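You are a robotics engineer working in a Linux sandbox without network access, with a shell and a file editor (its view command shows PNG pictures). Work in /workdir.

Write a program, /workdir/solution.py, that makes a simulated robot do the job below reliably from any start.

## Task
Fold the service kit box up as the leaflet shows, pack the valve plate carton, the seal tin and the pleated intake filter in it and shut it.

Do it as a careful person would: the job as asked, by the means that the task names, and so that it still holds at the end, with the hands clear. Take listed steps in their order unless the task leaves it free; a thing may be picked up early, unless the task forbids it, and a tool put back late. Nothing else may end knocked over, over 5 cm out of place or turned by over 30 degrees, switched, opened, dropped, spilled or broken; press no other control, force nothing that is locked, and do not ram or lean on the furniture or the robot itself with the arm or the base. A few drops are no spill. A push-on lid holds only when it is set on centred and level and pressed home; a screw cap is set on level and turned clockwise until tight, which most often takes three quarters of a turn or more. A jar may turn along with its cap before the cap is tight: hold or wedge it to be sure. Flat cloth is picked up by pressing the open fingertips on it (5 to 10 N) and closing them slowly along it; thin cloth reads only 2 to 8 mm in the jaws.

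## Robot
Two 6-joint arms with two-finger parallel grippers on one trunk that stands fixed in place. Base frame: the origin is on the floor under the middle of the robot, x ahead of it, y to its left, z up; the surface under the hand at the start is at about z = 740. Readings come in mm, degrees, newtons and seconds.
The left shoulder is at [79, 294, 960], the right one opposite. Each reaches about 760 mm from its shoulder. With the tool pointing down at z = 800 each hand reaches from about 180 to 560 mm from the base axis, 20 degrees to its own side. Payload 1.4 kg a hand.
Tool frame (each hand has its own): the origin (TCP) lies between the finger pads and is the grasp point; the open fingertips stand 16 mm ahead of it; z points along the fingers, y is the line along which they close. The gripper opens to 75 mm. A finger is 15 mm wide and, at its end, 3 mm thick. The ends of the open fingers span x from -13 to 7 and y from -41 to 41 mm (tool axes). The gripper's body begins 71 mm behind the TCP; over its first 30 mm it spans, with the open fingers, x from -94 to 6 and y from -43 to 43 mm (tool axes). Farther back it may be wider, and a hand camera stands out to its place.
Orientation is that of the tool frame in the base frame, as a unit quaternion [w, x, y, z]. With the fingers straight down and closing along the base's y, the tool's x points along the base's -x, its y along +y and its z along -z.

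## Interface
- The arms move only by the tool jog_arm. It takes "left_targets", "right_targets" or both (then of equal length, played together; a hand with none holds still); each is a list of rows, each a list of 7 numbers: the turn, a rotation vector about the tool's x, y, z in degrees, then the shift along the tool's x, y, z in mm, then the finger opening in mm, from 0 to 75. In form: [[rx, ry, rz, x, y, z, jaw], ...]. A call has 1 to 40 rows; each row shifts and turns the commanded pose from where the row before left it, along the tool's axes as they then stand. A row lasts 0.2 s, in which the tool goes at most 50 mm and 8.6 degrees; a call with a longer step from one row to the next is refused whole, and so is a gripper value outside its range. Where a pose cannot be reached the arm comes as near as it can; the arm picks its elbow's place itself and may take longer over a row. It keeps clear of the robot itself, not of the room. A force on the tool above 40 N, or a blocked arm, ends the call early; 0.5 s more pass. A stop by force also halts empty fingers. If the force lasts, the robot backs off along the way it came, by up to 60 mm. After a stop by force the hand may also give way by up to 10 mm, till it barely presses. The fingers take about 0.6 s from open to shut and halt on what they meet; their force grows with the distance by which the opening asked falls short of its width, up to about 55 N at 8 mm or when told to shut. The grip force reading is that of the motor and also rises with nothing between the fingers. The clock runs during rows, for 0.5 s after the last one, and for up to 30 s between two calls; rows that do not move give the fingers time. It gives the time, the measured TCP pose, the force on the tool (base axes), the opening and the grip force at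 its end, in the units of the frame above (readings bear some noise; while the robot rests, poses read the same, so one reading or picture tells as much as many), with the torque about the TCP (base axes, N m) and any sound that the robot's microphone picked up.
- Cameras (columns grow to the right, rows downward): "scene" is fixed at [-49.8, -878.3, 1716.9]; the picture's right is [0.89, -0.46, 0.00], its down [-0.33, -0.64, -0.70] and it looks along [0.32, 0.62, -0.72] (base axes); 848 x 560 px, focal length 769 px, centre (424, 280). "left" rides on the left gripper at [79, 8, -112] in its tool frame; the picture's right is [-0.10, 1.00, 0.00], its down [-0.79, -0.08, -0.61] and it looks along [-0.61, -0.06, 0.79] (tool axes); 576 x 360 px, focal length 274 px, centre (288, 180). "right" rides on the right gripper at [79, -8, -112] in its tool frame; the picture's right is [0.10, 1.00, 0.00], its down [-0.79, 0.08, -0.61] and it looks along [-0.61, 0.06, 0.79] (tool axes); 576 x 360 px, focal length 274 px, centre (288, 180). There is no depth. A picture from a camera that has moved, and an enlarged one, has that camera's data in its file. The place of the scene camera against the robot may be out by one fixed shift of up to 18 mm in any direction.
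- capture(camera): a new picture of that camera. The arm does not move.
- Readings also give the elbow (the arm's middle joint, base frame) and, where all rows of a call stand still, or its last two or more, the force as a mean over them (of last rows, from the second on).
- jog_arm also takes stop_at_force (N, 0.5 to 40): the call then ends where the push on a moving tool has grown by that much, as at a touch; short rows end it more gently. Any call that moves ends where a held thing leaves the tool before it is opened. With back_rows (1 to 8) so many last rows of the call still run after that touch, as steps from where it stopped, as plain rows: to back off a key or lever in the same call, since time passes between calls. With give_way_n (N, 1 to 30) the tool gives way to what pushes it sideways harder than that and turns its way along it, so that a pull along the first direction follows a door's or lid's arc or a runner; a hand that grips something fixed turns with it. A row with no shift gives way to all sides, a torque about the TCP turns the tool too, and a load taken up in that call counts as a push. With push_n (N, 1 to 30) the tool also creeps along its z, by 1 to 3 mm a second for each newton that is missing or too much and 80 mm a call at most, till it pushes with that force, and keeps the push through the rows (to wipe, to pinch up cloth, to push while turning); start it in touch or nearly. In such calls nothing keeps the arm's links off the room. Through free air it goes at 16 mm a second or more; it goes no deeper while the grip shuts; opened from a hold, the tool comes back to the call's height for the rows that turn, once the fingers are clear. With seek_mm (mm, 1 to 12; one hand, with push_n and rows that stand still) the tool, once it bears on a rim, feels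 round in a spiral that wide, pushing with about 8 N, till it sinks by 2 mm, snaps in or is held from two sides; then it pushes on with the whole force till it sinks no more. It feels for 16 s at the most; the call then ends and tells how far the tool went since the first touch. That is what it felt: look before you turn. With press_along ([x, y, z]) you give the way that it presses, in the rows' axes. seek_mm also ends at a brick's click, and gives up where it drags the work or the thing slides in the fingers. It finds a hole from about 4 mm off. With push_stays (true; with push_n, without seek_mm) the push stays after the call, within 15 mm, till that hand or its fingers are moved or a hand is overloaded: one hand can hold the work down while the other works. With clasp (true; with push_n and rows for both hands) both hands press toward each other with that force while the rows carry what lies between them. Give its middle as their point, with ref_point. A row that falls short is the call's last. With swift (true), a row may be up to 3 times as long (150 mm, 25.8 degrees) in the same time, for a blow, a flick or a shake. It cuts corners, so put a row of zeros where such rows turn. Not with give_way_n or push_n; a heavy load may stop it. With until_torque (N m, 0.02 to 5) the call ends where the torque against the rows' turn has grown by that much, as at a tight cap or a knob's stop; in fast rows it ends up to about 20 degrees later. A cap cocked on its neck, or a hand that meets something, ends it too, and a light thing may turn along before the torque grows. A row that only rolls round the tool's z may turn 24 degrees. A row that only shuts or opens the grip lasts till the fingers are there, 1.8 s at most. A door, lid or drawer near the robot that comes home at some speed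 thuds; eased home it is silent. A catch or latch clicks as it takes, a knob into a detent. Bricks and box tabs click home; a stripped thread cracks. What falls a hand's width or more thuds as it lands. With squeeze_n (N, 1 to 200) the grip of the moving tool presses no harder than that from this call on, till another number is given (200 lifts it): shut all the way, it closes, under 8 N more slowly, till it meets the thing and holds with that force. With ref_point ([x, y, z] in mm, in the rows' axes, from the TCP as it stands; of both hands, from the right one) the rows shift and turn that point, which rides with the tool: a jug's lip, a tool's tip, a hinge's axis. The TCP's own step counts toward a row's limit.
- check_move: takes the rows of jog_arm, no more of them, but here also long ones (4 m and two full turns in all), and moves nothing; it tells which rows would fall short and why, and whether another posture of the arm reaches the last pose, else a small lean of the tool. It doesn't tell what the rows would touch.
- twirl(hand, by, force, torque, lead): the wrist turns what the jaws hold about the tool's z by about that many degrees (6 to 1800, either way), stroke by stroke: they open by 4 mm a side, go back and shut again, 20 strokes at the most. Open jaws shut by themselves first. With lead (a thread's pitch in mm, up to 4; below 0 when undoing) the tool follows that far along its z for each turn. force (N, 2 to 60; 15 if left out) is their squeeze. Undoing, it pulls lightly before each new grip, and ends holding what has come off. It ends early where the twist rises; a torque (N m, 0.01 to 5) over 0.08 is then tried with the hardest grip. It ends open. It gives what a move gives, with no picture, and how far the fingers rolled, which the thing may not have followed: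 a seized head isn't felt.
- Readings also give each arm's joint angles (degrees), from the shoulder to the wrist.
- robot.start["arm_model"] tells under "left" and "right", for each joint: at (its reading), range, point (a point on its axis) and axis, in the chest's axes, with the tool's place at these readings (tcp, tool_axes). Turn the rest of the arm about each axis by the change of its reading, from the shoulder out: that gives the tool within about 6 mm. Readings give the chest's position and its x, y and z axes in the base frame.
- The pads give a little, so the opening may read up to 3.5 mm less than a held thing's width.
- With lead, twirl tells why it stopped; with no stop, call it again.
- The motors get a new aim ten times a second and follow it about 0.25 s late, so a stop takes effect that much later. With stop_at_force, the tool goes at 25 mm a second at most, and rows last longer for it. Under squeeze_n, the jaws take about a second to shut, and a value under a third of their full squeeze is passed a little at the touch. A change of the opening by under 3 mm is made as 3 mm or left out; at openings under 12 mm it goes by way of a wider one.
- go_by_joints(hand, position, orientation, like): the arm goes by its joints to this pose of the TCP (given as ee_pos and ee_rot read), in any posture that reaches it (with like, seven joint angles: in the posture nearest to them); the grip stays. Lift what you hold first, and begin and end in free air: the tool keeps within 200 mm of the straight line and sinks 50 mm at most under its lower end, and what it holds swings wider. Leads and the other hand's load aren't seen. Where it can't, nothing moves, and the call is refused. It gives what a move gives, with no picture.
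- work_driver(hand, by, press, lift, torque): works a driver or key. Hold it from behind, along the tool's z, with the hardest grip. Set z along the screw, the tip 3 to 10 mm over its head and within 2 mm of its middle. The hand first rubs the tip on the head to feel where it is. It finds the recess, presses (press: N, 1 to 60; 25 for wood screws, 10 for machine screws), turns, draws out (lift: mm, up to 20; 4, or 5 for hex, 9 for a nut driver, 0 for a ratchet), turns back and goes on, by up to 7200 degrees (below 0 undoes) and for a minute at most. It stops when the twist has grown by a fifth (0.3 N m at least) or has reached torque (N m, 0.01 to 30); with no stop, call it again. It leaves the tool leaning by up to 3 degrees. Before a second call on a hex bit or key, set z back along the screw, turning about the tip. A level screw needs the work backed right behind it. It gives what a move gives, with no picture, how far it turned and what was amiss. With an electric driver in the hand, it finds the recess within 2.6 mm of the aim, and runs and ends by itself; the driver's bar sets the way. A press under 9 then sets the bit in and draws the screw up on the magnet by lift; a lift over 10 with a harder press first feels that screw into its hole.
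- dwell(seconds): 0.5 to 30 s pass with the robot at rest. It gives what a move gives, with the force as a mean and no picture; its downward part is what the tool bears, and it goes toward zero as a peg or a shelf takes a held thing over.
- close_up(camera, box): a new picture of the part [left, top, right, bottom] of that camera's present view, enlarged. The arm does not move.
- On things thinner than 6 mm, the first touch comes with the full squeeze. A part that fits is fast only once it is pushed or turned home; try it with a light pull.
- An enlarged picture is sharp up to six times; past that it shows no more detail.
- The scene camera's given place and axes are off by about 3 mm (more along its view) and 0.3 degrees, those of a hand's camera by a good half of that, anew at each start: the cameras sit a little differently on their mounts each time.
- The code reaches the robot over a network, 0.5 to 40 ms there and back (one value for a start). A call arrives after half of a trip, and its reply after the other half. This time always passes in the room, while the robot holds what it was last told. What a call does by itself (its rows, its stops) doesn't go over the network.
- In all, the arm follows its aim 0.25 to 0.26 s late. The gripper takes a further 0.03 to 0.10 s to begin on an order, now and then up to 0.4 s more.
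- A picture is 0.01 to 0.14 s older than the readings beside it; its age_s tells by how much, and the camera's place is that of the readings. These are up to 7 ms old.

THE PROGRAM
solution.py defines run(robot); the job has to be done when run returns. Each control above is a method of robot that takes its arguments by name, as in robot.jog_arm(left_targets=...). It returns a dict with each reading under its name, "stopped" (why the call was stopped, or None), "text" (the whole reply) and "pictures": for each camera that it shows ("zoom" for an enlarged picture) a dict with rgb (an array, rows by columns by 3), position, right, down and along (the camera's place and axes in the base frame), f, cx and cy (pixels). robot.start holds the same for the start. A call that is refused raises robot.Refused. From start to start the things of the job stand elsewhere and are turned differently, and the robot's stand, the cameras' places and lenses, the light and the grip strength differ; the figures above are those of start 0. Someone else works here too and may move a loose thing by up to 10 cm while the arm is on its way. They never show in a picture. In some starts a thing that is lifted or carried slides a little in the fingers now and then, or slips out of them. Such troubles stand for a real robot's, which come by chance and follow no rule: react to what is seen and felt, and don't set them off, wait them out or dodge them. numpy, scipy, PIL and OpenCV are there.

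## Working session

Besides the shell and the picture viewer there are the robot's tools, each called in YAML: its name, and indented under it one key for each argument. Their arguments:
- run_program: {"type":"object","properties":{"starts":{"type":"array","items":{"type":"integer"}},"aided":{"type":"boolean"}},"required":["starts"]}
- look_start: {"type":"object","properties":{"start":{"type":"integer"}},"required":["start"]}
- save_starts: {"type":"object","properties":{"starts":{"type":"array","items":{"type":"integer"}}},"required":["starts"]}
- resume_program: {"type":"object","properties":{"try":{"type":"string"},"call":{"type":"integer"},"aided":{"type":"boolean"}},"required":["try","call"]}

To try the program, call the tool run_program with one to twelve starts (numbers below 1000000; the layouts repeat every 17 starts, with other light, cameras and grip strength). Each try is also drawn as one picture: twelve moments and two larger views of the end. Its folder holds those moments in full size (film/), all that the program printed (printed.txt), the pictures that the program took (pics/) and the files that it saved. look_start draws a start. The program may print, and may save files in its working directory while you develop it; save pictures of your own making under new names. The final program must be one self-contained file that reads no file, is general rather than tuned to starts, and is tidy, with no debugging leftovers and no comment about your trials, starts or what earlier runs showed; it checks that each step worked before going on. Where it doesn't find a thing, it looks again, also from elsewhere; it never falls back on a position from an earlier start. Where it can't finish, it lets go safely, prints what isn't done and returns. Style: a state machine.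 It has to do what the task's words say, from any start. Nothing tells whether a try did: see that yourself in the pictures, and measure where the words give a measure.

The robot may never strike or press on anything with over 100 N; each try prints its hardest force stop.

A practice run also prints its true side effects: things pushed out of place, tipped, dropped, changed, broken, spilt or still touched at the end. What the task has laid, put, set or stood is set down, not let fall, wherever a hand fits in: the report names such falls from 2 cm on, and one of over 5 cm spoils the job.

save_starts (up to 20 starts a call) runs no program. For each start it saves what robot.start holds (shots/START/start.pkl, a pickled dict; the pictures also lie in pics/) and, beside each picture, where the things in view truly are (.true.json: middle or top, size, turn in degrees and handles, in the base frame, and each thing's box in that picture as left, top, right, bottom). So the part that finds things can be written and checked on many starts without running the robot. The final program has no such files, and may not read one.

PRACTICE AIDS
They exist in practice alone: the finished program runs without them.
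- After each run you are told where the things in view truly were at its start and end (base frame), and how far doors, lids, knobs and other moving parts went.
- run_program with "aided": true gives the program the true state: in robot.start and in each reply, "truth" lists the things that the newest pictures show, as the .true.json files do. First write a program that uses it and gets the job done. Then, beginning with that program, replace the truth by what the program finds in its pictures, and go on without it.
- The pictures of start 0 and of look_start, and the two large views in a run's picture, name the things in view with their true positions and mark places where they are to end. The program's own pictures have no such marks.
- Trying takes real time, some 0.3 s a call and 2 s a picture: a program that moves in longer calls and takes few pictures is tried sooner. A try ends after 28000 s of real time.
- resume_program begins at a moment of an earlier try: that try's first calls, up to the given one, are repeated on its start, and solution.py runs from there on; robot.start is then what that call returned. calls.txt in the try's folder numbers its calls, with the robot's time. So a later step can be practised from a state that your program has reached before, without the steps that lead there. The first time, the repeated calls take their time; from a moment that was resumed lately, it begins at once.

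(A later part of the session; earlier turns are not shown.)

```bash
cd /workdir; head -120 runs/076_start6/log.txt | cut -c1-170
```

```text
== 0 t=0 survey
 1 survey:1011 l[-146,230,256] e[-1,0,6] g75 r[-144,-231,253] e[1,-1,3] g75 | box=384,-87,741,168 carton=414,-471,749,0 tin=338,272,750,0 filter=457,211,751,0
 4 survey:1011 l[-41,231,250] e[-1,1,0] g75 r[-38,-230,250] e[2,0,0] g75 |
  look 6 l 213/0 box7,8,3
  look 6 r 204/0 box-1,4,2
  look 6 l 154/0 box0,5,1
  look 6 r 295/0 box-1,4,1
  look 6 l 127/0 box-1,4,1
  look 6 r 178/0 box-3,4,0
== 6 t=3 pry side- right
 7 park:949 l[184,-437,169] e[2,-2,-1] g75 |
 8 pry:1275 r[-67,40,26] e[-1,-2,1] g75 |
  look 9 r 89/0 box-3,4,1
 10 pry:1278 r[-67,40,11] e[-1,-2,2] g75 |
 13 pry:1280 r[-67,41,5] e[-1,-1,2] f[0,0,-5] g75 |
 14 pry:1281 r[-67,42,4] e[-1,0,1] f[0,0,-12] g75 |
 15 pry:1282 r[-65,39,2] e[1,-3,-1] f[4,0,-20] g75 |
 16 pry:1284 grip r[-65,39,2] e[1,-3,-1] f[4,0,-20] g62 |
 17 pry:1291 r[-70,40,0] e[3,-2,-3] f[4,0,-25] g62 |
 18 pry:1291 r[-69,40,0] e[4,-2,-3] f[4,0,-25] g62 | side-=4
 19 pry:1291 r[-68,40,0] e[5,-2,-3] f[4,0,-25] g62 | side-=10
 20 pry:1291 r[-67,40,-0] e[6,-2,-3] f[4,0,-25] g61 | side-=14
 21 pry:1291 r[-66,40,0] e[7,-2,-3] f[4,0,-25] g61 | side-=19
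 22 pry:1291 r[-66,40,-0] e[7,-2,-3] f[4,0,-25] g60 | side-=24
 23 pry:1291 r[-66,41,-0] e[7,-1,-3] f[4,0,-25] g59 | side-=30
 24 pry:1291 r[-70,40,-2] e[4,-2,-5] f[4,0,-25] g52 | side-=33
 25 pry:1293 wait | side-=29
 26 pry:1296 r[-76,37,27] e[-7,-5,2] g75 | side-=13 box=380,-87,741,168
== 26 t=35 fold side- right
 27 fold:1306 r[-142,43,68] e[-2,1,-0] g75 |
 28 hold:986 l[2,-31,75] e[2,1,-0] g0 |
  look 29 l 139/0 box-1,4,1 side-=13(13)
 30 hold:987 l[3,-33,12] e[3,-1,-2] g0 |
 31 hold:988 l[3,-32,3] e[3,0,-0] f[0,2,-6] g0 |
 32 hold:989 l[4,-32,-1] e[4,0,-4] f[-1,5,-20] g0 |
 33 fold:1306 r[-142,42,69] e[0,0,1] g75 |
  look 34 r 124/0 box-2,5,0
 35 stroke:1332 r[-144,40,7] e[-2,-2,2] g75 |
 37 stroke:1335 r[-128,42,2] e[6,0,-3] f[5,0,0] g75 |
 38 stroke:1339 r[-122,42,18] e[5,0,-3] f[6,0,2] g75 | side-=32
 39 stroke:1339 r[-115,42,26] e[4,0,-4] f[6,0,1] g75 | side-=45
 40 stroke:1339 r[-104,42,35] e[4,0,-3] f[5,0,0] g75 | side-=62
 41 stroke:1339 r[-88,43,40] e[7,1,-3] f[4,0,0] g75 | side-=83
 42 stroke:1345 wait |
 43 stroke:1349 r[-129,42,66] e[2,0,-4] g75 | side-=43
  look 44 r 124/2 box-2,5,0 side-=43(43)
 45 stroke:1332 r[-126,42,20] e[4,0,1] g75 |
 48 stroke:1335 r[-109,46,11] e[12,4,-7] f[3,0,-2] g75 | side-=51
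 49 stroke:1339 r[-88,47,18] e[20,5,-11] f[4,0,-0] g75 | side-=77
 50 stroke:1339 r[-78,50,21] e[3,8,-12] f[5,0,-0] g75 | side-=90 box=377,-88,741,166
 51 stroke:1339 r[-77,50,21] e[-9,8,-7] f[4,0,-2] g75 |
 52 stroke:1339 r[-77,50,20] e[-11,8,-5] f[4,0,-3] g75 | side-=92
 53 stroke:1345 wait |
 54 stroke:1349 r[-114,40,69] e[-1,-2,-1] g75 | side-=53
  look 55 r 123/2 box1,5,2 side-=56(53)
== 55 t=76 fold side- right
 56 fold:1306 r[-138,43,67] e[2,1,-1] g75 |
  look 57 r 125/3 box1,5,1
 58 stroke:1332 r[-122,42,22] e[1,0,-3] g75 |
 60 stroke:1335 r[-105,45,18] e[9,3,-7] f[3,0,-2] g75 | side-=58
 61 stroke:1339 r[-86,46,23] e[13,4,-10] f[4,0,-1] g75 | side-=81
 62 stroke:1339 r[-79,46,25] e[-1,4,-7] f[5,0,-1] g75 | side-=97
 63 stroke:1339 r[-78,46,25] e[-8,4,-3] f[4,0,-2] g75 | fe-=-2
 64 stroke:1339 r[-77,46,25] e[-9,4,-3] f[5,0,-2] g75 |
 65 stroke:1339 r[-77,46,25] e[-8,4,-3] f[6,0,-3] g75 | side-=100
 66 stroke:1339 r[-75,46,24] e[-6,4,-3] f[6,0,-3] g75 | side-=103 fe-=-7
 67 stroke:1339 r[-74,46,24] e[-7,4,-2] f[7,0,-4] g75 | side-=105 fe-=-10
 68 stroke:1345 wait |
 69 stroke:1349 r[-113,42,69] e[0,0,-1] g75 | side-=61 fe-=-1
  look 70 r 128/2 box1,6,1 side-=63(61)
 71 stroke:1332 r[-114,41,27] e[3,-1,-1] g75 |
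 75 stroke:1335 r[-101,46,24] e[8,4,-4] f[2,0,-1] g75 | side-=64
 76 stroke:1339 r[-84,46,27] e[9,4,-6] f[3,0,-0] g75 | side-=87
 77 stroke:1339 r[-77,45,27] e[-3,3,-4] f[5,0,-1] g75 | side-=102 fe-=-5
 78 stroke:1339 r[-76,45,26] e[-8,3,-1] f[4,0,-2] g75 |
 79 stroke:1339 r[-76,45,26] e[-9,3,0] f[4,0,-3] g75 |
 80 stroke:1339 r[-75,45,26] e[-8,3,-0] f[5,0,-3] g75 |
 81 stroke:1339 r[-75,45,26] e[-8,3,-0] f[6,0,-4] g75 | fe-=-7
 82 stroke:1339 r[-74,45,25] e[-7,3,-1] f[6,0,-4] g75 | side-=105 fe-=-9
 83 stroke:1339 r[-73,45,26] e[-6,3,-1] f[6,0,-4] g75 |
 84 stroke:1345 wait | side-=107 fe-=-12
 85 stroke:1349 r[-111,43,66] e[1,1,-4] g75 | side-=62 fe-=-1
  look 86 r 130/1 box1,6,2 side-=64(62)
== 86 t=115 fold side- right
 87 fold:1306 r[-138,44,65] e[2,2,-3] g75 |
  look 88 r 128/3 box0,5,2
 89 stroke:1332 r[-117,43,31] e[-1,1,2] g75 |
 93 stroke:1335 r[-100,44,23] e[8,2,-6] f[2,0,-1] g75 | side-=67
 94 stroke:1339 r[-85,44,26] e[7,2,-8] f[3,0,-0] g75 | side-=86
 95 stroke:1339 r[-78,44,26] e[-2,2,-6] f[5,0,-1] g75 | side-=101 fe-=-4
 96 stroke:1339 r[-78,44,25] e[-9,2,-3] f[4,0,-2] g75 |
 97 stroke:1339 r[-77,44,25] e[-8,2,-3] f[5,0,-2] g75 |
 98 stroke:1339 r[-76,44,25] e[-7,2,-3] f[6,0,-3] g75 | side-=103 fe-=-7
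 99 stroke:1339 r[-76,44,25] e[-8,2,-2] f[6,0,-4] g75 |
 100 stroke:1339 r[-75,44,25] e[-7,2,-2] f[7,0,-4] g75 |
 101 stroke:1339 r[-75,44,25] e[-7,2,-2] f[7,0,-4] g75 | side-=106 fe-=-9
 102 stroke:1339 r[-74,44,25] e[-7,2,-2] f[7,0,-4] g75 |
 103 stroke:1339 r[-74,44,25] e[-8,2,-1] f[6,0,-4] g75 |
 104 stroke:1339 r[-74,44,25] e[-8,2,-1] f[6,0,-4] g75 |
 105 stroke:1339 r[-74,44,25] e[-8,2,-1] f[6,0,-4] g75 |
 106 stroke:1339 r[-74,44,25] e[-8,2,-1] f[6,0,-4] g75 |
 107 stroke:1339 r[-74,44,25] e[-7,2,-1] f[6,0,-4] g75 |
 108 stroke:1345 wait |
 109 stroke:1349 r[-113,40,69] e[0,-2,-1] g75 | side-=63 fe-=-1
  look 110 r 127/1 box0,5,1 side-=65(63)
 111 stroke:1332 r[-114,40,27] e[2,-2,-2] g75 |
 115 stroke:1335 r[-98,45,24] e[9,3,-5] f[2,0,-1] g75 | side-=68
 116 stroke:1339 r[-84,46,26] e[8,4,-8] f[3,0,-0] g75 | side-=87
 117 stroke:1339 r[-76,46,25] e[-2,4,-6] f[5,0,-1] g75 | side-=102 fe-=-4
 118 stroke:1339 r[-76,46,25] e[-9,4,-2] f[4,0,-2] g75 |
 119 stroke:1339 r[-76,46,25] e[-9,4,-2] f[4,0,-3] g75 |
 120 stroke:1339 r[-75,46,25] e[-8,4,-2] f[5,0,-3] g75 |
 121 stroke:1345 wait | side-=105 fe-=-6 box=374,-90,741,165
 122 stroke:1349 r[-111,42,68] e[1,0,-2] g75 | side-=63 fe-=-1
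  look 123 r 129/1 box1,6,1 side-=64(63)
== 123 t=159 fold side- right
 124 fold:1306 r[-138,42,68] e[2,0,0] g75 |
  look 125 r 126/3 box0,6,1
 126 stroke:1332 r[-114,42,29] e[2,0,-1] g75 |
 128 stroke:1335 r[-101,44,24] e[7,2,-5] f[2,0,-1] g75 | side-=66
```

```bash
cd /workdir; grep -n "" dev/job.py | sed -n 1,75p | cut -c1-260
```

```text
1:from rig import *
2:def about(p,turn): R=rv(turn); return pose(R,p-R@np.array(p,float))
3:def rad(a): return math.radians(a)
4:class Job:
5:    def __init__(s,rig): s.rig=rig; s.near=1; s.front,s.rear='left','right'
6:    def check(s,ok,why):
7:        if not ok: raise Trouble(why)
8:    def other(s,h): return H[1-H.index(h)]
9:    def orient(s):
10:        s.near=1 if math.cos(rad(s.rig.x[26]))<0 else -1; s.front,s.rear=H[::s.near]
11:    def way(s,p,lean=(0,0),cam=None,force=(0,0,0),jaw=None,finger=None,gap=None):
12:        """A way point in the box's frame. lean: degrees that the hand's top leans to +x and +y; cam: where its camera's side faces; finger: the one on that side."""
13:        B=s.rig.box(); R=B[:3,:3]; cam=(s.near,0) if cam is None else cam
14:        z=-unit([math.tan(rad(lean[0])),math.tan(rad(lean[1])),1]); y=unit(np.cross(z,[*cam,0])); A=np.column_stack([np.cross(y,z),y,z])
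15:        pt=TIP if finger is None or not np.any(finger) else np.array([0,np.sign(y[:2]@finger)*(jaw if gap is None else gap)/2,16])
16:        return Way(at(R@A,ap(B,p),pt),R@np.array(force,float),jaw,pt)
17:    def go(s,h,ways,**kw): s.rig.move({h:ways},**kw)
18:    def rise(s,h,z=110,jaw=None):
19:        T=s.rig.arm[h].aim(); up=max(0,TABLE+z-ap(T,TIP)[2]); return Way(shift(T,[0,0,up]),jaw=jaw)
20:    def fly(s,h,way,z=90,rest=2):
21:        """Up, across by the joints and down to way."""
22:        s.go(h,s.rise(h,z),speed=35); over=copy.copy(way); over.T=shift(way.T,[0,0,max(0,TABLE+z-ap(way.T,TIP)[2])])
23:        s.go(h,[over,way],speed=40,turn=8,joints=True,rest=rest)
24:    def park(s,h,jaw=75):
25:        side=1 if h=='left' else -1; s.fly(h,Way(at(axes([0,0,-1],[-1,0,0]),[290,side*380,TABLE+170]),jaw=jaw),rest=0)
26:    def hold(s,h,p,lean=28,force=20,look=True):
27:        side=1 if h==s.rear else -1; W=lambda z,**k:s.way([*p,z],(0,side*lean),**k)
28:        s.fly(h,W(75,jaw=75 if look else 0))
29:        if look: s.rig.see(h)
30:        s.go(h,[W(75,jaw=0)]*2+[W(14)],speed=20,rest=1); s.go(h,[W(3),W(3,force=(0,0,-6))],speed=4,rest=1); s.go(h,W(3,force=(0,-side*force*lean/140,-force)))
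31:    def unhold(s,h):
32:        a=s.rig.arm[h]; s.go(h,[Way(a.aim()),s.rise(h,80)],speed=30)
33:    def crease(s,name,along):
34:        """Point on a flat panel's crease, its outward direction and the panel's width."""
35:        sg=1 if name[-1]=='+' else -1
36:        if name[:4]=='side': return np.array([sg*86.5,along]),np.array([sg,0.]),48.5
37:        if name[:4]=='wing': return np.array([sg*82,along]),np.array([sg,0.]),40.3
38:        if name=='flap': return np.array([along,252.4]),np.array([0,1.]),41.8
39:        return np.array([along,-123.]),np.array([0,-1.]),49.
40:    def station(s,h,name,along,lean):
41:        o,n,L=s.crease(name,along); side=1 if h==s.rear else -1
42:        cam,base=((0,side),np.array([0,side*lean])) if n[0] else ((s.near,0),np.array([s.near*lean,0]))
43:        def W(r,z,tilt=0,finger=1,push=(0,0),**kw): return s.way([*(o+r*n),z],base+tilt*n,cam,[*(push[0]*n),push[1]],finger=finger*n,**kw)
44:        return W,L
45:    def pry(s,h,name,along,down=25,squeeze=14):
46:        """Pinch between the panel's edge and the card behind its crease, and tip the edge up off the mat."""
47:        g=s.rig; W,L=s.station(h,name,along,0); r=L+6-75; o=''
48:        s.fly(h,W(r,25,4,-1,jaw=75),z=75); g.see(h); s.go(h,W(r,9,4,-1,jaw=75),rest=2); g.settle(h)
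49:        s.go(h,[W(r,3,4,-1,jaw=75),W(r,3,4,-1,(0,-5),jaw=75)],speed=3,rest=1); s.go(h,W(r,3,4,-1,(0,-12),jaw=75)); s.go(h,W(r,3,3.5,-1,(-4,-20),jaw=75))
50:        g.grip(h,0,11); best=-1
51:        for a in (0,5,10,15,20,25,30,35):
52:            if g.gap(h)<L-4: break
53:            best=a; gap=g.gap(h); c,n=L*math.cos(rad(a)),L*math.sin(rad(a)); r=min(0,c-math.sqrt(gap**2-n**2))
54:            s.go(h,W(r,3,-math.degrees(math.atan2(n-3,c-r)),-1,(-4,-down),jaw=0,gap=gap),squeeze_n=squeeze); o+=f" |{g.gap(h):.0f}/{g.last[h+'_finger_force']:.0f}/{g.tang()[name]:.0f}"
55:        g.call('dwell',seconds=1); held=g.gap(h)>L-4
56:        g.show(o,h); g.sd[name]=6; g.loosen(1.5,.7); best-=0 if held else 5
57:        s.go(h,W(r-5,25,-6,-1,jaw=75),squeeze_n=200); g.ang[name]=max(g.ang.get(name,0),.6*(best-12)); s.check(best>=25,'slipped')
58:    def stroke(s,h,name,W,L,low,stop):
59:        """Lead a raised panel along its arc with one finger pad, never far ahead of where the finger has got to."""
60:        g=s.rig; arm=g.arm[h]; first=min(g.ang[name],80); rise=lambda a:L*(math.sin(rad(a))-math.sin(rad(first))); low=max(low,.7*L-rise(90)); top=low+rise(90)-1.5
61:        def arc(a,gain=1,now=None):
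62:            b=a if now is None else min(a,now+8); out=np.array([math.cos(rad(b)),math.sin(rad(b))]); moment=np.interp(a,[90,140],[190,125])*np.interp(a,[first,first/.65+5],[.3,1])
63:            force=gain*moment/np.interp(a,[70,92],[L,top])*np.array([-out[1],out[0]])-np.interp(b,[20,45,65,85,110,130],[5,3.5,2,0,0,1.5])*out
64:            return W(*((L*math.cos(rad(a)),low+rise(a)) if a<90 else (top*math.cos(rad(a))+1.5,top*math.sin(rad(a))+1.5+max(0,a-140)/8)),force)
65:        edge=L*math.cos(rad(first)); s.go(h,[W(edge+12,62)]*3+[W(edge+12,low+16),W(edge+8,low)],rest=2); g.settle(h); g.show('by',h)
66:        s.go(h,[W(edge,low),arc(first)],speed=4); angles=np.arange(first,182,3); path=np.array([ap(w.T,w.pt) for w in map(arc,angles)]); now,gain=first,1; o=''
67:        for _ in range(14):
68:            s.go(h,[arc(min(now+d,stop+10,180),gain,now) for d in (10,20)],speed=6); was=now; tip=ap(arm.now(),arm.pt)-SAG*arm.force
69:            now=angles[np.linalg.norm(path-tip,axis=1).argmin()]; gain=min(1.8,gain+.2) if now<was+8 else max(1,gain-.2); o+=f" |{now:.0f}/{g.tang()[name]:.0f}/{gain:.1f}"
70:            if now>=stop or now>stop-16 and gain>1.3: break
71:        g.show(o,h); g.call('dwell',seconds=3 if now>100 else 1); g.show('held',h); g.ang[name]=max(first,.65*now-(8 if now<90 else 0)); g.sd[name]=8
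72:        a=min(now,130); out=L*math.cos(rad(g.ang[name]))+12; s.go(h,[Way(shift(arm.aim(),[0,0,4]),pt=arm.pt),W(out,top+3),W(out,70,jaw=75)],speed=15)
73:    def fold(s,h,name,along,hold,lean=15,tilt=6,stop=128,enough=74):
74:        g=s.rig; P,L=s.station(h,name,along,lean); W=lambda r,z,push=(0,0),jaw=36:P(r,z,tilt,1,push,jaw=jaw)
75:        s.fly(h,W(L+5,65,jaw=75),z=70,rest=1)
```

```bash
cd /workdir; grep -E "^==|TROUBLE|TEXT|FAILED" runs/076_start11/log.txt | cut -c1-200; echo; grep -E "^==|TROUBLE|TEXT|FAILED" runs/076_start5/log.txt | cut -c1-200; echo; head -20 runs/076_start7/log.txt | cut -c1-200
```

```text
== 0 t=0 survey
== 6 t=3 move_aside tin items [('carton', '312,-492,69'), ('tin', '496,250,0'), ('filter', '263,148,0')]
== 24 t=30 move_aside filter items [('carton', '312,-492,69'), ('tin', '570,280,0'), ('filter', '263,148,0')]
== 37 t=52 pry side+ right
== 55 t=80 fold side+ right
== 87 t=124 fold side+ right
== 98 t=139 drag side+ right
== 107 t=158 pry side- left
== 128 t=191 fold side- left
== 159 t=233 turn_ear back 1
== 167 t=254 turn_ear back -1
== 175 t=276 turn_ear front 1
== 190 t=313 turn_ear front -1
== 198 t=333 rock
== 213 t=360 curl
== 227 t=384 roll
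  TEXT 255 heard: click, click
== 255 t=424 seat
== 261 t=439 pry wing- left
== 280 t=468 pry wing+ left
== 298 t=491 pry flap left
== 316 t=518 fold wing- left
== 352 t=570 fold wing+ left
== 382 t=608 fold flap left
== 403 t=638 tip
== 420 t=670 pack carton items [('carton', '312,-492,69'), ('tin', '570,280,0'), ('filter', '450,380,0')]
  look 423 r FAILED 0/0 box4,-1,-0
TROUBLE 423 the carton is not where it was
== 431 t=690 pack carton items [('carton', '313,-492,67'), ('tin', '563,282,0'), ('filter', '450,378,0')]
  look 434 r FAILED 0/0 box7,-2,-0
TROUBLE 434 the carton is not where it was
== 442 t=708 pack carton items [('carton', '313,-493,67'), ('tin', '563,281,0'), ('filter', '447,377,0')]
  look 445 r FAILED 0/0 box6,-3,-0
TROUBLE 445 the carton is not where it was
== 453 t=725 pack carton items [('carton', '313,-493,68'), ('tin', '562,282,0'), ('filter', '448,378,0')]
  look 456 r FAILED 0/0 box6,-3,-0 fe-=83(90)
TROUBLE 456 the carton is not where it was
== 464 t=742 pack carton items [('carton', '313,-493,69'), ('tin', '562,282,0'), ('filter', '448,378,0')]
  look 467 r FAILED 0/0 box6,-3,-0 fe-=82(90)
TROUBLE 467 the carton is not where it was
== 475 t=760 pack carton items [('carton', '313,-493,68'), ('tin', '562,281,0'), ('filter', '448,377,0')]
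  look 478 r FAILED 0/0 box6,-3,-0 fe-=82(90)
TROUBLE 478 the carton is not where it was
== 486 t=777 pack carton items [('carton', '313,-492,67'), ('tin', '562,281,0'), ('filter', '448,379,0')]
  look 489 r FAILED 0/0 box6,-3,-0 fe-=82(90)
TROUBLE 489 the carton is not where it was
== 497 t=794 pack carton items [('carton', '313,-493,67'), ('tin', '562,282,0'), ('filter', '449,377,0')]

== 0 t=0 survey
== 6 t=4 pry side+ right
== 24 t=32 fold side+ right
== 52 t=71 drag side+ left
== 61 t=91 pry side- right
== 81 t=123 fold side- right
== 119 t=172 drag side+ left
== 130 t=192 fold side- right
  look 181 r FAILED 36/56 box5,-31,-1 side-=68(71) fe-=-2(-13)
  look 183 r FAILED 45/41 box5,-31,-1 side-=68(70) fe-=-2(-13)
TROUBLE 183 the box is not to be seen
== 192 t=277 fold side- right
  look 222 r FAILED 44/53 box4,-14,-1 side-=69(72) fe-=-4(-14)
  look 224 r FAILED 71/26 box4,-14,-1 side-=69(72) fe-=-4(-14)
TROUBLE 224 the box is not to be seen
== 233 t=334 fold side- right
== 262 t=375 turn_ear back -1
== 272 t=398 fold side- right
  look 274 r FAILED 109/23 box3,-12,-2 fe-=-7(-14)
  look 276 r FAILED 107/26 box3,-12,-2 fe-=-7(-14)
TROUBLE 276 the box is not to be seen
== 285 t=420 fold side- right
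== 334 t=485 drag side+ left
== 343 t=504 fold side- right
== 374 t=548 turn_ear back 1
== 383 t=576 fold side- right

== 0 t=0 survey
 1 survey:1011 l[-143,230,252] e[2,0,2] g75 r[-143,-230,253] e[2,0,3] g75 | box=354,-6,741,158 carton=268,-383,749,0 tin=272,253,750,0 filter=493,283,751,0
 4 survey:1011 l[-41,229,248] e[-1,-1,-2] g75 r[-41,-230,248] e[-1,0,-2] g75 |
  look 6 l 187/0 box8,4,-2
  look 6 r 224/0 box9,2,-2
  look 6 l 197/0 box9,2,-2
  look 6 r 232/0 box10,1,-1
  look 6 l 113/0 box10,1,-1
  look 6 r 143/0 box9,1,-1
 6 survey:1011 l[87,-213,252] e[1,1,-2] g75 r[-87,203,250] e[1,0,-2] g75 |
TROUBLE 6 the left hand cannot reach [ 273.  410. 1006.]
 7 withdraw:1140 l[85,-213,252] e[-1,1,-2] g75 |
 8 park:949 l[219,-326,170] e[0,-1,-0] g75 |
 9 withdraw:1140 r[-88,203,251] e[0,0,-2] g75 |
 10 park:949 r[-80,373,171] e[0,0,1] g75 |
 11 survey:1011 l[192,-173,252] e[0,1,2] g75 r[11,246,252] e[0,-3,2] g75 |
 14 survey:1011 l[94,-215,249] e[-1,0,-1] g75 r[-85,208,249] e[1,0,-1] g75 |
  look 16 l 215/0 box8,-1,-1
  look 16 r 247/0 box9,0,-1
  look 16 l 119/0 box9,0,-1
```

```bash
cd /workdir; grep -n "" dev/job.py | sed -n 76,84p | cut -c1-260; grep -n "s.fold\|\.fold(" dev/job.py dev/t*.py bak/*.py 2>/dev/null | cut -c1-240 | head; awk '/^== 55 /,/^== 159 /' runs/076_start11/log.txt | grep -E "==|stroke:13(39|45|49)|look|hold:989" | cut -c1-130
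```

```text
76:        if hold: s.hold(s.other(h),*hold)
77:        for _ in range(5):
78:            g.see(h,scan=name); g.show(f'seen {g.ang[name]:.0f}',h)
79:            if g.ang[name]>=enough: return
80:            s.stroke(h,name,W,L,3.5+lean/8,70 if g.ang[name]<28 else stop)
81:        raise Trouble('the panel does not stay up')
82:    def drag(s,h,name,goal):
83:        """Take the blank by a standing side and set it down at goal (x, y, yaw)."""
84:        g=s.rig; W,L=s.station(h,name,35,15)
== 55 t=80 fold side+ right
  look 58 l 119/2 box2,-5,-0 side+=13(13)
 61 hold:989 l[-3,29,0] e[-3,-3,-3] f[3,-4,-20] g0 |
  look 63 r 158/0 box3,-4,-0
 68 stroke:1339 r[122,-43,18] e[-5,-1,-3] f[-6,0,2] g75 | side+=33
 69 stroke:1339 r[113,-43,29] e[-4,-1,-3] f[-5,0,1] g75 | side+=50
 70 stroke:1339 r[101,-43,37] e[-3,-1,-3] f[-5,0,-0] g75 | side+=68
 71 stroke:1339 r[89,-43,40] e[-6,-1,-2] f[-4,0,0] g75 | side+=83
 72 stroke:1345 wait |
 73 stroke:1349 r[132,-42,69] e[1,0,-1] g75 | side+=43
  look 74 r 143/0 box4,-4,-0 side+=44(43)
 78 stroke:1339 r[93,-47,21] e[-15,-5,-8] f[-4,0,-0] g75 | side+=74
 79 stroke:1339 r[82,-48,23] e[-2,-6,-11] f[-6,0,0] g75 | side+=91
 80 stroke:1339 r[79,-48,23] e[5,-6,-8] f[-5,0,-1] g75 | side+=100
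 81 stroke:1339 r[79,-48,22] e[10,-6,-5] f[-4,0,-2] g75 |
 82 stroke:1339 r[78,-48,23] e[9,-6,-4] f[-5,0,-3] g75 | side+=102
 83 stroke:1339 r[74,-48,23] e[5,-6,-4] f[-5,0,-3] g75 | side+=112
 84 stroke:1339 r[72,-48,22] e[7,-6,-2] f[-3,0,-4] g75 | side+=118
 85 stroke:1345 wait | side+=122
 86 stroke:1349 r[108,-42,69] e[0,0,-1] g75 | side+=69
  look 87 r 141/0 box4,-4,-0 side+=69(69)
== 87 t=124 fold side+ right
  look 89 r 152/0 box4,-4,-0
 92 stroke:1339 r[81,-48,26] e[-6,-6,-8] f[-4,0,0] g75 | side+=98
 93 stroke:1339 r[72,-48,23] e[1,-6,-6] f[-4,0,-2] g75 | side+=121
 94 stroke:1339 r[70,-48,22] e[6,-6,-2] f[-2,0,-4] g75 | side+=127
 95 stroke:1339 r[70,-48,21] e[6,-6,-2] f[-2,0,-4] g75 |
 96 stroke:1345 wait |
 97 stroke:1349 r[105,-42,68] e[0,0,-2] g75 | side+=74
  look 98 r 141/0 box5,-4,-0 side+=75(74)
== 98 t=139 drag side+ right
  look 101 r 174/0 box5,-5,-0
  look 107 r 173/0 box6,-1,0
== 107 t=158 pry side- left
  look 110 l 91/2 box6,-2,0
== 128 t=191 fold side- left
  look 131 r 128/0 box6,-1,-0 side-=14(14)
 134 hold:989 r[-5,-32,1] e[-5,0,-2] f[0,5,-20] g0 |
  look 136 l 106/0 box5,-2,-0 side-=14(14)
 142 stroke:1339 l[-124,41,21] e[3,-1,-0] f[6,0,2] g75 | side-=33
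 143 stroke:1339 l[-115,42,31] e[1,0,-1] f[5,0,1] g75 | side-=50
 144 stroke:1339 l[-99,42,40] e[4,0,1] f[5,0,-0] g75 | side-=73
 145 stroke:1345 wait |
 146 stroke:1349 l[-135,42,72] e[1,0,2] g75 | side-=37
  look 147 l 113/0 box6,-1,-0 side-=38(37)
 151 stroke:1339 l[-104,39,27] e[9,-3,1] f[5,0,-0] g75 | side-=65
 152 stroke:1339 l[-87,39,32] e[4,-3,-2] f[5,0,0] g75 | side-=87
 153 stroke:1339 l[-78,39,31] e[1,-3,-2] f[5,0,-0] g75 | side-=105
 154 stroke:1339 l[-71,40,28] e[0,-2,-0] f[4,0,-2] g75 | side-=121
 155 stroke:1339 l[-66,40,25] e[-2,-2,1] f[2,0,-3] g75 | side-=134
 156 stroke:1339 l[-66,40,24] e[-2,-2,1] f[2,0,-4] g75 |
 157 stroke:1345 wait |
 158 stroke:1349 l[-102,44,70] e[0,2,0] g75 | side-=77
  look 159 l 126/0 box5,-2,-0 side-=77(77)
== 159 t=233 turn_ear back 1
```

```bash
cd /workdir; ls runs/042*; head -c 2500 runs/042*/printed.txt; ls bak; grep -n "fold" bak/*.py | cut -c1-220 | head -12; awk '/^== 24 /,/^== 52 /' runs/076_start5/log.txt | grep -E "==|stroke:13(35|39|45|49)|look|hold:989" | cut -c1-130;  awk '/^== 81 /,/^== 119 /' runs/076_start5/log.txt | grep -E "==|stroke:13(35|39|45|49)|look|hold:989" | cut -c1-130
```

```text
calls.txt
film
film.png
log.pkl
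pics
printed.txt
see_075.pkl
see_097.pkl
see_101.pkl
see_110.pkl
see_123.pkl
snaps.pkl
solution.py
57 56/10 |56/9 |56/9 |56/8 |56/6 |53/9 |52/6 #91 r[78 42  3] e[0 2 0] F[ 9  3 18] g52 | 374 -42 741 180.0 side+=25 side-=80
by #104 r[142  44   4] e[ 0 -1  0] F[5 3 2] g75 | 374 -42 741 180.0 side+=8 side-=80
over #105 r[62 44 26] e[ 0 -1  0] F[10  4  3] g75 | 374 -42 741 180.0 side+=134 side-=80
done #107 r[103  45  76] e[-5  0  1] F[-1  1 -3] g75 | 374 -42 741 180.0 side+=78 side-=80
by #111 r[-87 109  28] e[1 1 0] F[1 2 4] g36 | 374 -42 741 180.0 side+=78 side-=80
grip #113 r[-85 110  26] e[-1  2 -2] F[-4 -2  0] g2 | 374 -42 741 180.0 side+=78 side-=90 bear-=5
30 #114 r[-69 107  25] e[-1  4 -3] F[9 6 0] g2 | 374 -42 742 180.0 side+=78 side-=90 bear-=28
60 #115 r[-54  92  25] e[ 0  4 -3] F[ 8  5 -1] g2 | 374 -42 741 180.0 side+=78 side-=89 bear-=58
90 #116 r[-48  72  25] e[ 0  4 -3] F[-3 -1  0] g2 | 374 -42 741 180.0 side+=78 side-=90 bear-=88
115 #117 r[-52  55  25] e[ 0  4 -3] F[-6 -4 -1] g2 | 374 -42 741 180.0 side+=78 side-=90 bear-=113
138 #118 r[-61  42  25] e[ 1  3 -3] F[-9 -4  1] g2 | 374 -42 741 180.0 side+=78 side-=90 bear-=135
done #120 r[-53  76  67] e[-1  2 -3] F[ 0  0 -3] g30 | 374 -42 741 180.0 side+=78 side-=80 bear-=77
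by #124 r[ 88 101  26] e[ 2  1 -2] F[ 1 -1  3] g36 | 374 -42 741 180.0 side+=78 side-=80 bear-=77
grip #126 r[ 82 100  26] e[ 0  0 -2] F[5 2 1] g2 | 374 -42 741 180.0 side+=90 side-=80 bear+=10 bear-=77
30 #127 r[73 97 26] e[ 1  1 -2] F[5 2 2] g2 | 374 -42 741 180.0 side+=90 side-=80 bear+=28 bear-=77
60 #128 r[63 85 26] e[ 2  1 -2] F[4 5 0] g2 | 374 -42 741 180.0 side+=91 side-=80 bear+=58 bear-=77
90 #129 r[58 70 27] e[ 1  2 -1] F[5 4 2] g2 | 374 -42 741 180.0 side+=90 side-=80 bear+=88 bear-=77
115 #130 r[60 57 28] e[0 3 0] F[5 5 1] g2 | 374 -42 741 180.0 side+=90 side-=80 bear+=113 bear-=77
138 #131 r[66 47 28] e[-1  2  0] F[2 4 0] g2 | 374 -42 741 180.0 side+=91 side-=80 bear+=137 bear-=77
done #133 r[58 72 70] e[-2  0  0] F[ 1  0 -4] g30 | 374 -42 741 180.0 side+=78 side-=80 bear+=78 bear-=77
job_054.py
job_055.py
job_060.py
job_061.py
job_070.py
job_073.py
bak/job_054.py:59:    def fold(s,h,name,along,hold,lean=15,start=8,wait=5):
bak/job_055.py:57:    def fold(s,h,name,along,hold,lean=15,start=8,wait=5):
bak/job_060.py:73:    def fold(s,h,name,along,hold,lean=15,tilt=6,stop=128,enough=74):
bak/job_061.py:73:    def fold(s,h,name,along,hold,lean=15,tilt=6,stop=128,enough=74):
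bak/job_070.py:73:    def fold(s,h,name,along,hold,lean=15,tilt=6,stop=128,enough=74):
bak/job_073.py:73:    def fold(s,h,name,along,hold,lean=15,tilt=6,stop=128,enough=74):
== 24 t=32 fold side+ right
  look 27 l 133/0 box4,-14,-3 side+=14(13)
 30 hold:989 l[3,-32,3] e[3,0,0] f[-1,5,-20] g0 |
  look 32 r 121/0 box3,-13,-2 side+=14(13)
 34 stroke:1335 r[129,41,6] e[-5,-1,1] f[-5,0,-0] g75 |
 35 stroke:1339 r[122,41,19] e[-4,-1,-1] f[-6,0,2] g75 | side+=28
 36 stroke:1339 r[116,42,28] e[0,0,-4] f[-5,0,1] g75 | side+=41
 37 stroke:1339 r[107,42,36] e[1,0,-2] f[-5,0,0] g75 | side+=58
 38 stroke:1339 r[89,42,43] e[-6,0,1] f[-4,0,0] g75 | side+=82
 39 stroke:1345 wait |
 40 stroke:1349 r[133,42,69] e[0,0,-1] g75 | side+=42
  look 41 r 127/0 box3,-14,-2 side+=43(42)
 43 stroke:1335 r[117,42,19] e[-5,0,0] f[-3,0,-2] g75 | side+=45
 44 stroke:1339 r[98,42,28] e[-11,0,-1] f[-4,0,-0] g75 | side+=70
 45 stroke:1339 r[82,43,31] e[-4,1,-2] f[-6,0,0] g75 | side+=92
 46 stroke:1339 r[75,43,30] e[1,1,-1] f[-5,0,-1] g75 | side+=106
 47 stroke:1339 r[70,43,28] e[3,1,1] f[-4,0,-2] g75 | side+=119
 48 stroke:1339 r[67,43,25] e[3,1,2] f[-2,0,-3] g75 | side+=129
 49 stroke:1339 r[66,43,24] e[2,1,1] f[-2,0,-4] g75 | side+=132
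 50 stroke:1345 wait |
 51 stroke:1349 r[103,43,69] e[0,1,-1] g75 | side+=76
  look 52 r 140/0 box3,-13,-2 side+=76(76)
== 52 t=71 drag side+ left
== 81 t=123 fold side- right
  look 84 l 140/0 box3,-11,-2 side-=11(12)
 87 hold:989 l[1,-35,2] e[1,-3,-1] f[0,5,-20] g0 |
  look 89 r 87/5 box3,-11,-2
 91 stroke:1335 r[-129,44,3] e[5,2,-3] f[5,0,0] g75 |
 92 stroke:1339 r[-123,44,19] e[5,2,-2] f[6,0,2] g75 | side-=33
 93 stroke:1339 r[-112,45,31] e[6,3,-2] f[6,0,1] g75 | side-=52
 94 stroke:1339 r[-95,45,40] e[9,3,-2] f[5,0,-0] g75 | side-=77
 95 stroke:1345 wait |
 96 stroke:1349 r[-134,45,66] e[1,3,-4] g75 | side-=39
  look 97 r 100/5 box3,-11,-2 side-=39(39)
 102 stroke:1335 r[-115,46,11] e[9,4,-4] f[4,0,-2] g75 | side-=45
 103 stroke:1339 r[-96,46,19] e[16,4,-8] f[5,0,-0] g75 | side-=70
 104 stroke:1339 r[-84,48,23] e[3,6,-11] f[5,0,0] g75 | side-=84 fe-=-7
 105 stroke:1339 r[-82,48,23] e[-4,6,-9] f[5,0,-0] g75 | side-=86 fe-=-10
 106 stroke:1339 r[-82,48,23] e[-8,6,-7] f[5,0,-1] g75 |
 107 stroke:1339 r[-81,48,23] e[-9,6,-7] f[5,0,-2] g75 | fe-=-12
 108 stroke:1339 r[-79,49,23] e[-6,7,-7] f[6,0,-2] g75 | side-=88 box=358,-19,741,180
 109 stroke:1339 r[-78,49,23] e[-8,7,-5] f[7,0,-3] g75 | fe-=-14
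 110 stroke:1339 r[-77,50,23] e[-8,8,-5] f[7,0,-3] g75 |
 111 stroke:1339 r[-77,50,23] e[-7,8,-5] f[7,0,-3] g75 | side-=90
 112 stroke:1339 r[-76,50,23] e[-7,8,-5] f[7,0,-3] g75 | fe-=-16
 113 stroke:1339 r[-76,50,23] e[-8,8,-4] f[7,0,-4] g75 |
 114 stroke:1339 r[-76,50,23] e[-8,8,-4] f[7,0,-4] g75 |
 115 stroke:1339 r[-76,50,23] e[-8,8,-4] f[7,0,-4] g75 |
 116 stroke:1339 r[-76,50,23] e[-8,8,-4] f[7,0,-4] g75 |
 117 stroke:1345 wait |
 118 stroke:1349 r[-114,45,68] e[1,3,-2] g75 | side-=55 fe-=-6
  look 119 r 88/9 box1,-31,-3 side-=56(55)
== 119 t=172 drag side+ left
```

```bash
cd /workdir; awk '/^== 159 /,/^== 261 /' runs/076_start11/log.txt | cut -c1-150
```

```text
== 159 t=233 turn_ear back 1
 160 turn_ear:1405 l[99,115,65] e[1,3,-0] g44 |
  look 161 l 134/0 box6,-3,-0
 162 turn_ear:1407 l[94,114,34] e[1,2,3] g44 |
 163 turn_ear:1408 l[94,114,34] e[2,2,3] g24 |
 164 turn_ear:1410 grip l[89,114,35] e[-2,2,4] g2 | side+=88 fe+=-15
 165 turn_ear:1411 l[67,30,35] e[-2,2,4] g2 | side+=91 fe+=-22 be+=154
 166 turn_ear:1412 wait |
 167 turn_ear:1416 l[52,66,64] e[0,0,-6] g30 | side+=74 fe+=-8 be+=89
== 167 t=254 turn_ear back -1
 168 turn_ear:1405 l[-95,102,63] e[2,-2,-2] g44 |
  look 169 l 116/0 box6,-2,-0 fe+=-0(-8)
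 170 turn_ear:1407 l[-95,103,29] e[-3,-1,-2] g44 |
 171 turn_ear:1408 l[-88,101,29] e[0,-3,-2] g25 |
 172 turn_ear:1410 grip l[-82,101,29] e[6,-3,-2] g2 | side-=89 be-=9
 173 turn_ear:1411 l[-71,37,30] e[1,1,-1] g2 | side-=92 be-=154
 174 turn_ear:1412 wait |
 175 turn_ear:1416 l[-53,62,69] e[5,-4,-1] g30 | side-=77 be-=90
== 175 t=276 turn_ear front 1
 176 park:949 l[-101,352,168] e[-1,1,-2] g75 |
 177 turn_ear:1405 r[98,-114,64] e[-1,-2,-1] g44 |
 178 hold:986 l[0,149,72] e[0,-1,-3] g0 |
  look 179 l 161/10 box6,-3,-0 fe+=-1(-8)
 180 hold:987 l[-1,148,15] e[-1,-2,1] g0 |
 181 hold:988 l[0,149,5] e[0,-1,2] f[0,-1,-6] g0 |
 182 hold:989 l[-1,149,4] e[0,-1,1] f[0,-2,-20] g0 |
 183 turn_ear:1405 r[97,-115,62] e[-1,-2,-3] g44 |
  look 184 r 140/19 box6,-2,-0 fe+=-1(-8)
 185 turn_ear:1407 r[95,-114,32] e[2,-2,1] g44 |
 186 turn_ear:1408 r[95,-112,32] e[3,0,1] g24 |
 187 turn_ear:1410 grip r[90,-114,33] e[-2,-2,2] g2 | side+=89 fe+=-2
 188 turn_ear:1411 r[57,-34,33] e[-2,1,2] g2 | fe+=137
 189 turn_ear:1412 wait |
 190 turn_ear:1416 r[51,-72,62] e[-1,2,-8] g30 | side+=75 fe+=79
== 190 t=313 turn_ear front -1
 191 turn_ear:1405 r[-98,-105,63] e[-1,-1,-2] g44 |
  look 192 r 106/0 box6,-2,-0
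 193 turn_ear:1407 r[-93,-105,29] e[-1,-1,-2] g44 |
 194 turn_ear:1408 r[-86,-105,29] e[-1,-2,-2] g25 | fe-=3
 195 turn_ear:1410 grip r[-76,-104,31] e[9,0,0] g2 | side-=88 fe-=19
 196 turn_ear:1411 r[-62,-38,30] e[2,3,-1] g2 | fe-=137
 197 turn_ear:1412 wait |
 198 turn_ear:1416 r[-55,-70,71] e[4,3,1] g30 | side-=78 fe-=79
== 198 t=333 rock
 199 park:949 l[-97,347,168] e[2,-4,-2] g75 |
 200 rock:1430 r[-46,-74,72] e[1,-2,-2] g40 |
  look 201 r 186/0 box6,-2,-0
 202 rock:1431 r[-50,-75,36] e[-3,-3,2] g40 |
 203 rock:1432 grip r[-50,-73,35] e[-3,-1,1] g2 | fe-=89 box=380,27,742,2
 204 rock:1433 r[-42,-71,24] e[-2,-2,0] f[0,0,-8] g2 | side-=92 fe-=92
 205 rock:1438 r[-43,-75,24] e[-3,-2,0] f[0,0,-8] g2 | front=10 box=380,26,753,2
 206 rock:1438 r[-42,-80,23] e[-2,-3,0] f[0,0,-8] g2 | front=19 fe-=90 box=380,23,765,2
 207 rock:1438 r[-42,-84,22] e[-2,-3,0] f[0,0,-8] g2 | front=29 box=380,18,776,2
 208 rock:1438 r[-43,-87,20] e[-3,-3,-0] f[0,0,-8] g2 | front=37 box=380,13,784,2
 209 rock:1439 wait |
 210 rock:1441 r[-50,-73,32] e[-5,-2,1] g2 | front=18 side-=83 box=377,26,741,2
 211 rock:1444 grip r[-46,-73,30] e[-1,-1,-1] g40 | side-=78 fe-=79
 212 rock:1445 r[-43,-74,79] e[-1,-3,-2] g40 |
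  look 213 r 166/0 box6,-2,-1 front=21(18)
== 213 t=360 curl
 214 curl:1455 r[4,-202,42] e[-6,0,-3] g0 |
  look 215 r 157/0 box6,-1,-0
 216 curl:1458 r[9,-164,14] e[-1,0,4] g0 |
 217 hold:986 l[-18,-97,79] e[1,2,4] g0 |
  look 218 l 66/0 box6,-2,-0
 219 hold:987 l[-19,-97,14] e[0,2,0] g0 |
 220 hold:988 l[-18,-100,7] e[1,-1,4] f[0,-1,-6] g0 | front=7 top=7 inner=6 box=377,26,745,2
 221 hold:989 l[-19,-99,3] e[0,0,0] f[0,-3,-16] g0 | top=10 inner=9 box=377,25,749,2
 222 curl:1461 r[9,-134,38] e[-1,0,5] f[0,5,1] g0 | top=58 inner=12
 223 curl:1463 r[11,-113,45] e[1,9,8] f[0,6,-1] g0 | top=90
 224 curl:1463 r[7,-101,41] e[-3,11,6] f[0,6,-3] g0 | top=107
 225 curl:1463 r[7,-99,39] e[-3,7,7] f[1,5,-4] g0 | top=110 inner=10
 226 curl:1464 wait |
 227 curl:1466 r[12,-164,29] e[2,3,4] g0 | top=62 inner=1
== 227 t=384 roll
 228 park:949 l[-83,358,170] e[0,0,-0] g75 | front=13 box=376,26,742,2
 229 roll:1483 r[-10,-140,75] e[-2,2,5] g74 |
 230 hold:986 l[-25,11,74] e[0,-3,-1] g0 |
  look 231 l 129/0 box6,-1,-0 front=14(13) top=59(62)
 232 hold:987 l[-27,12,13] e[-2,-2,-1] g0 |
 233 hold:988 l[-28,11,4] e[-3,-3,1] f[0,-1,-6] g0 |
 234 hold:989 l[-28,13,3] e[-3,-1,-0] f[0,-3,-20] g0 |
 235 roll:1483 r[-11,-141,72] e[-3,1,2] g74 |
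  look 236 r 259/1 box6,-1,-0
 237 roll:1486 r[-6,-136,7] e[2,0,3] g74 |
 241 roll:1489 r[-8,-108,22] e[0,1,0] f[0,3,2] g75 | front=31
 242 roll:1492 r[-8,-102,30] e[0,-4,-0] f[0,3,2] g75 | front=41
 243 roll:1492 r[-8,-90,38] e[0,-2,3] f[0,4,2] g75 | front=59
 244 roll:1492 r[-8,-78,42] e[0,4,5] f[0,5,1] g75 | front=78 top=59 side+=73 side-=75 fe+=89 fe-=87
 245 roll:1493 r[-8,-76,42] e[0,3,4] f[0,6,-1] g75 | front=82 fe+=94 fe-=92
 246 roll:1493 r[-8,-74,43] e[0,5,5] f[0,7,-2] g75 | front=84 top=56 fe+=97 fe-=95
 247 roll:1493 r[-8,-73,42] e[0,6,4] f[0,8,-4] g75 |
 248 roll:1494 r[-8,-37,42] e[0,6,17] f[0,0,-5] g35 | front=91 top=69 inner=43 side+=92 side-=92 fe+=107 fe-=106
 249 roll:1497 r[-5,-59,5] e[3,2,-2] f[0,0,-7] g27 | front=89 top=98 inner=60 fe+=90 fe-=90
 250 roll:1498 r[-5,-60,6] e[3,3,-1] g27 |
 251 roll:1499 grip r[-5,-61,6] e[3,2,-1] g22 | top=87 inner=76 side+=89 side-=89
 252 roll:1500 grip r[-6,-67,6] e[2,-4,-1] g9 | top=71 inner=110
 253 roll:1501 r[-4,-69,6] e[4,0,-2] g9 |
 254 roll:1503 grip r[-5,-71,6] e[3,-2,-2] g36 | top=80 inner=99
  TEXT 255 heard: click, click
 255 roll:1504 r[-4,-71,88] e[4,-2,-2] g36 |
== 255 t=424 seat
 256 park:949 l[-82,355,168] e[1,-3,-2] g75 |
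 257 seat:1515 r[1,-69,79] e[1,-2,-1] g0 |
  look 258 r 162/0 box5,0,-0 top=90(80) inner=90(98)
 259 seat:1516 r[2,-69,61] e[2,-2,1] g0 |
 260 seat:1517 r[0,-69,51] e[0,-2,-1] f[0,0,-14] g0 | top=85 inner=94
 261 seat:1519 r[3,-67,87] e[3,0,2] g0 |
== 261 t=439 pry wing- left
```

```bash
cd /workdir; ls runs/076_start11/pics | tail -50 | tr '\n' ' '; ls runs/076_start7/pics | head -8 | tr '\n' ' '; cat mont.py
```

```text
494_right.json 494_right.png 499_left.json 499_left.png 500_right.json 500_right.png 502_left.json 502_left.png 503_right.json 503_right.png 506_right.json 506_right.png 510_left.json 510_left.png 511_right.json 511_right.png 513_left.json 513_left.png 514_right.json 514_right.png 517_right.json 517_right.png 521_left.json 521_left.png 522_right.json 522_right.png 524_left.json 524_left.png 525_right.json 525_right.png 529_right.json 529_right.png 533_left.json 533_left.png 534_right.json 534_right.png 536_left.json 536_left.png 537_right.json 537_right.png 540_right.json 540_right.png 544_left.json 544_left.png 545_right.json 545_right.png 547_left.json 547_left.png 548_right.json 548_right.png 000_left.json 000_left.png 000_right.json 000_right.png 000_scene.json 000_scene.png 002_left.json 002_left.png #!/usr/bin/env python3
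"""mont.py out.png cols width files...  -> montage"""
import sys,os
from PIL import Image, ImageDraw
import numpy as np
out,cols,w=sys.argv[1],int(sys.argv[2]),int(sys.argv[3]); fs=sys.argv[4:]
ims=[]
for f in fs:
    im=Image.open(f).convert('RGB'); im=im.resize((w,int(im.height*w/im.width)),Image.LANCZOS)
    g=float(os.environ.get('G','1'))
    if g!=1: im=Image.fromarray((255*(np.asarray(im)/255.)**g).astype('uint8'))
    ImageDraw.Draw(im).text((3,3),os.path.basename(f),fill=(255,255,0)); ims.append(im)
h=max(i.height for i in ims); rows=(len(ims)+cols-1)//cols
M=Image.new('RGB',(w*cols,h*rows))
for i,im in enumerate(ims): M.paste(im,((i%cols)*w,(i//cols)*h))
M.save(out)
```

```bash
cd /workdir; grep -n "capture" runs/076_start11/calls.txt | tail -40 | head -8; R=runs/076_start11/pics; S=runs/076_start7/pics; ls $R | grep png | sed -n 40,75p | tr '\n' ' '; ls $S | grep png | head -8;  python mont.py v/a.png 3 480 $R/540_right.png $S/000_left.png $S/000_right.png $(ls $S/*.png | sed -n 4,7p)
```

```text
384:384 612.8 s capture
395:395 626.5 s capture
403:403 637.5 s capture
406:406 648.5 s capture
420:420 670.5 s capture
423:423 680.5 s capture
427:427 688.9 s capture
428:428 688.9 s capture
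343_left.png 363_right.png 368_left.png 383_left.png 397_left.png 399_left.png 412_left.png 428_left.png 431_left.png 442_left.png 450_left.png 454_left.png 468_left.png 471_right.png 476_left.png 477_right.png 479_left.png 480_right.png 483_right.png 487_left.png 488_right.png 490_left.png 491_right.png 494_right.png 499_left.png 500_right.png 502_left.png 503_right.png 506_right.png 510_left.png 511_right.png 513_left.png 514_right.png 517_right.png 521_left.png 522_right.png 000_left.png
000_right.png
000_scene.png
002_left.png
003_right.png
005_left.png
006_right.png
014_left.png
```

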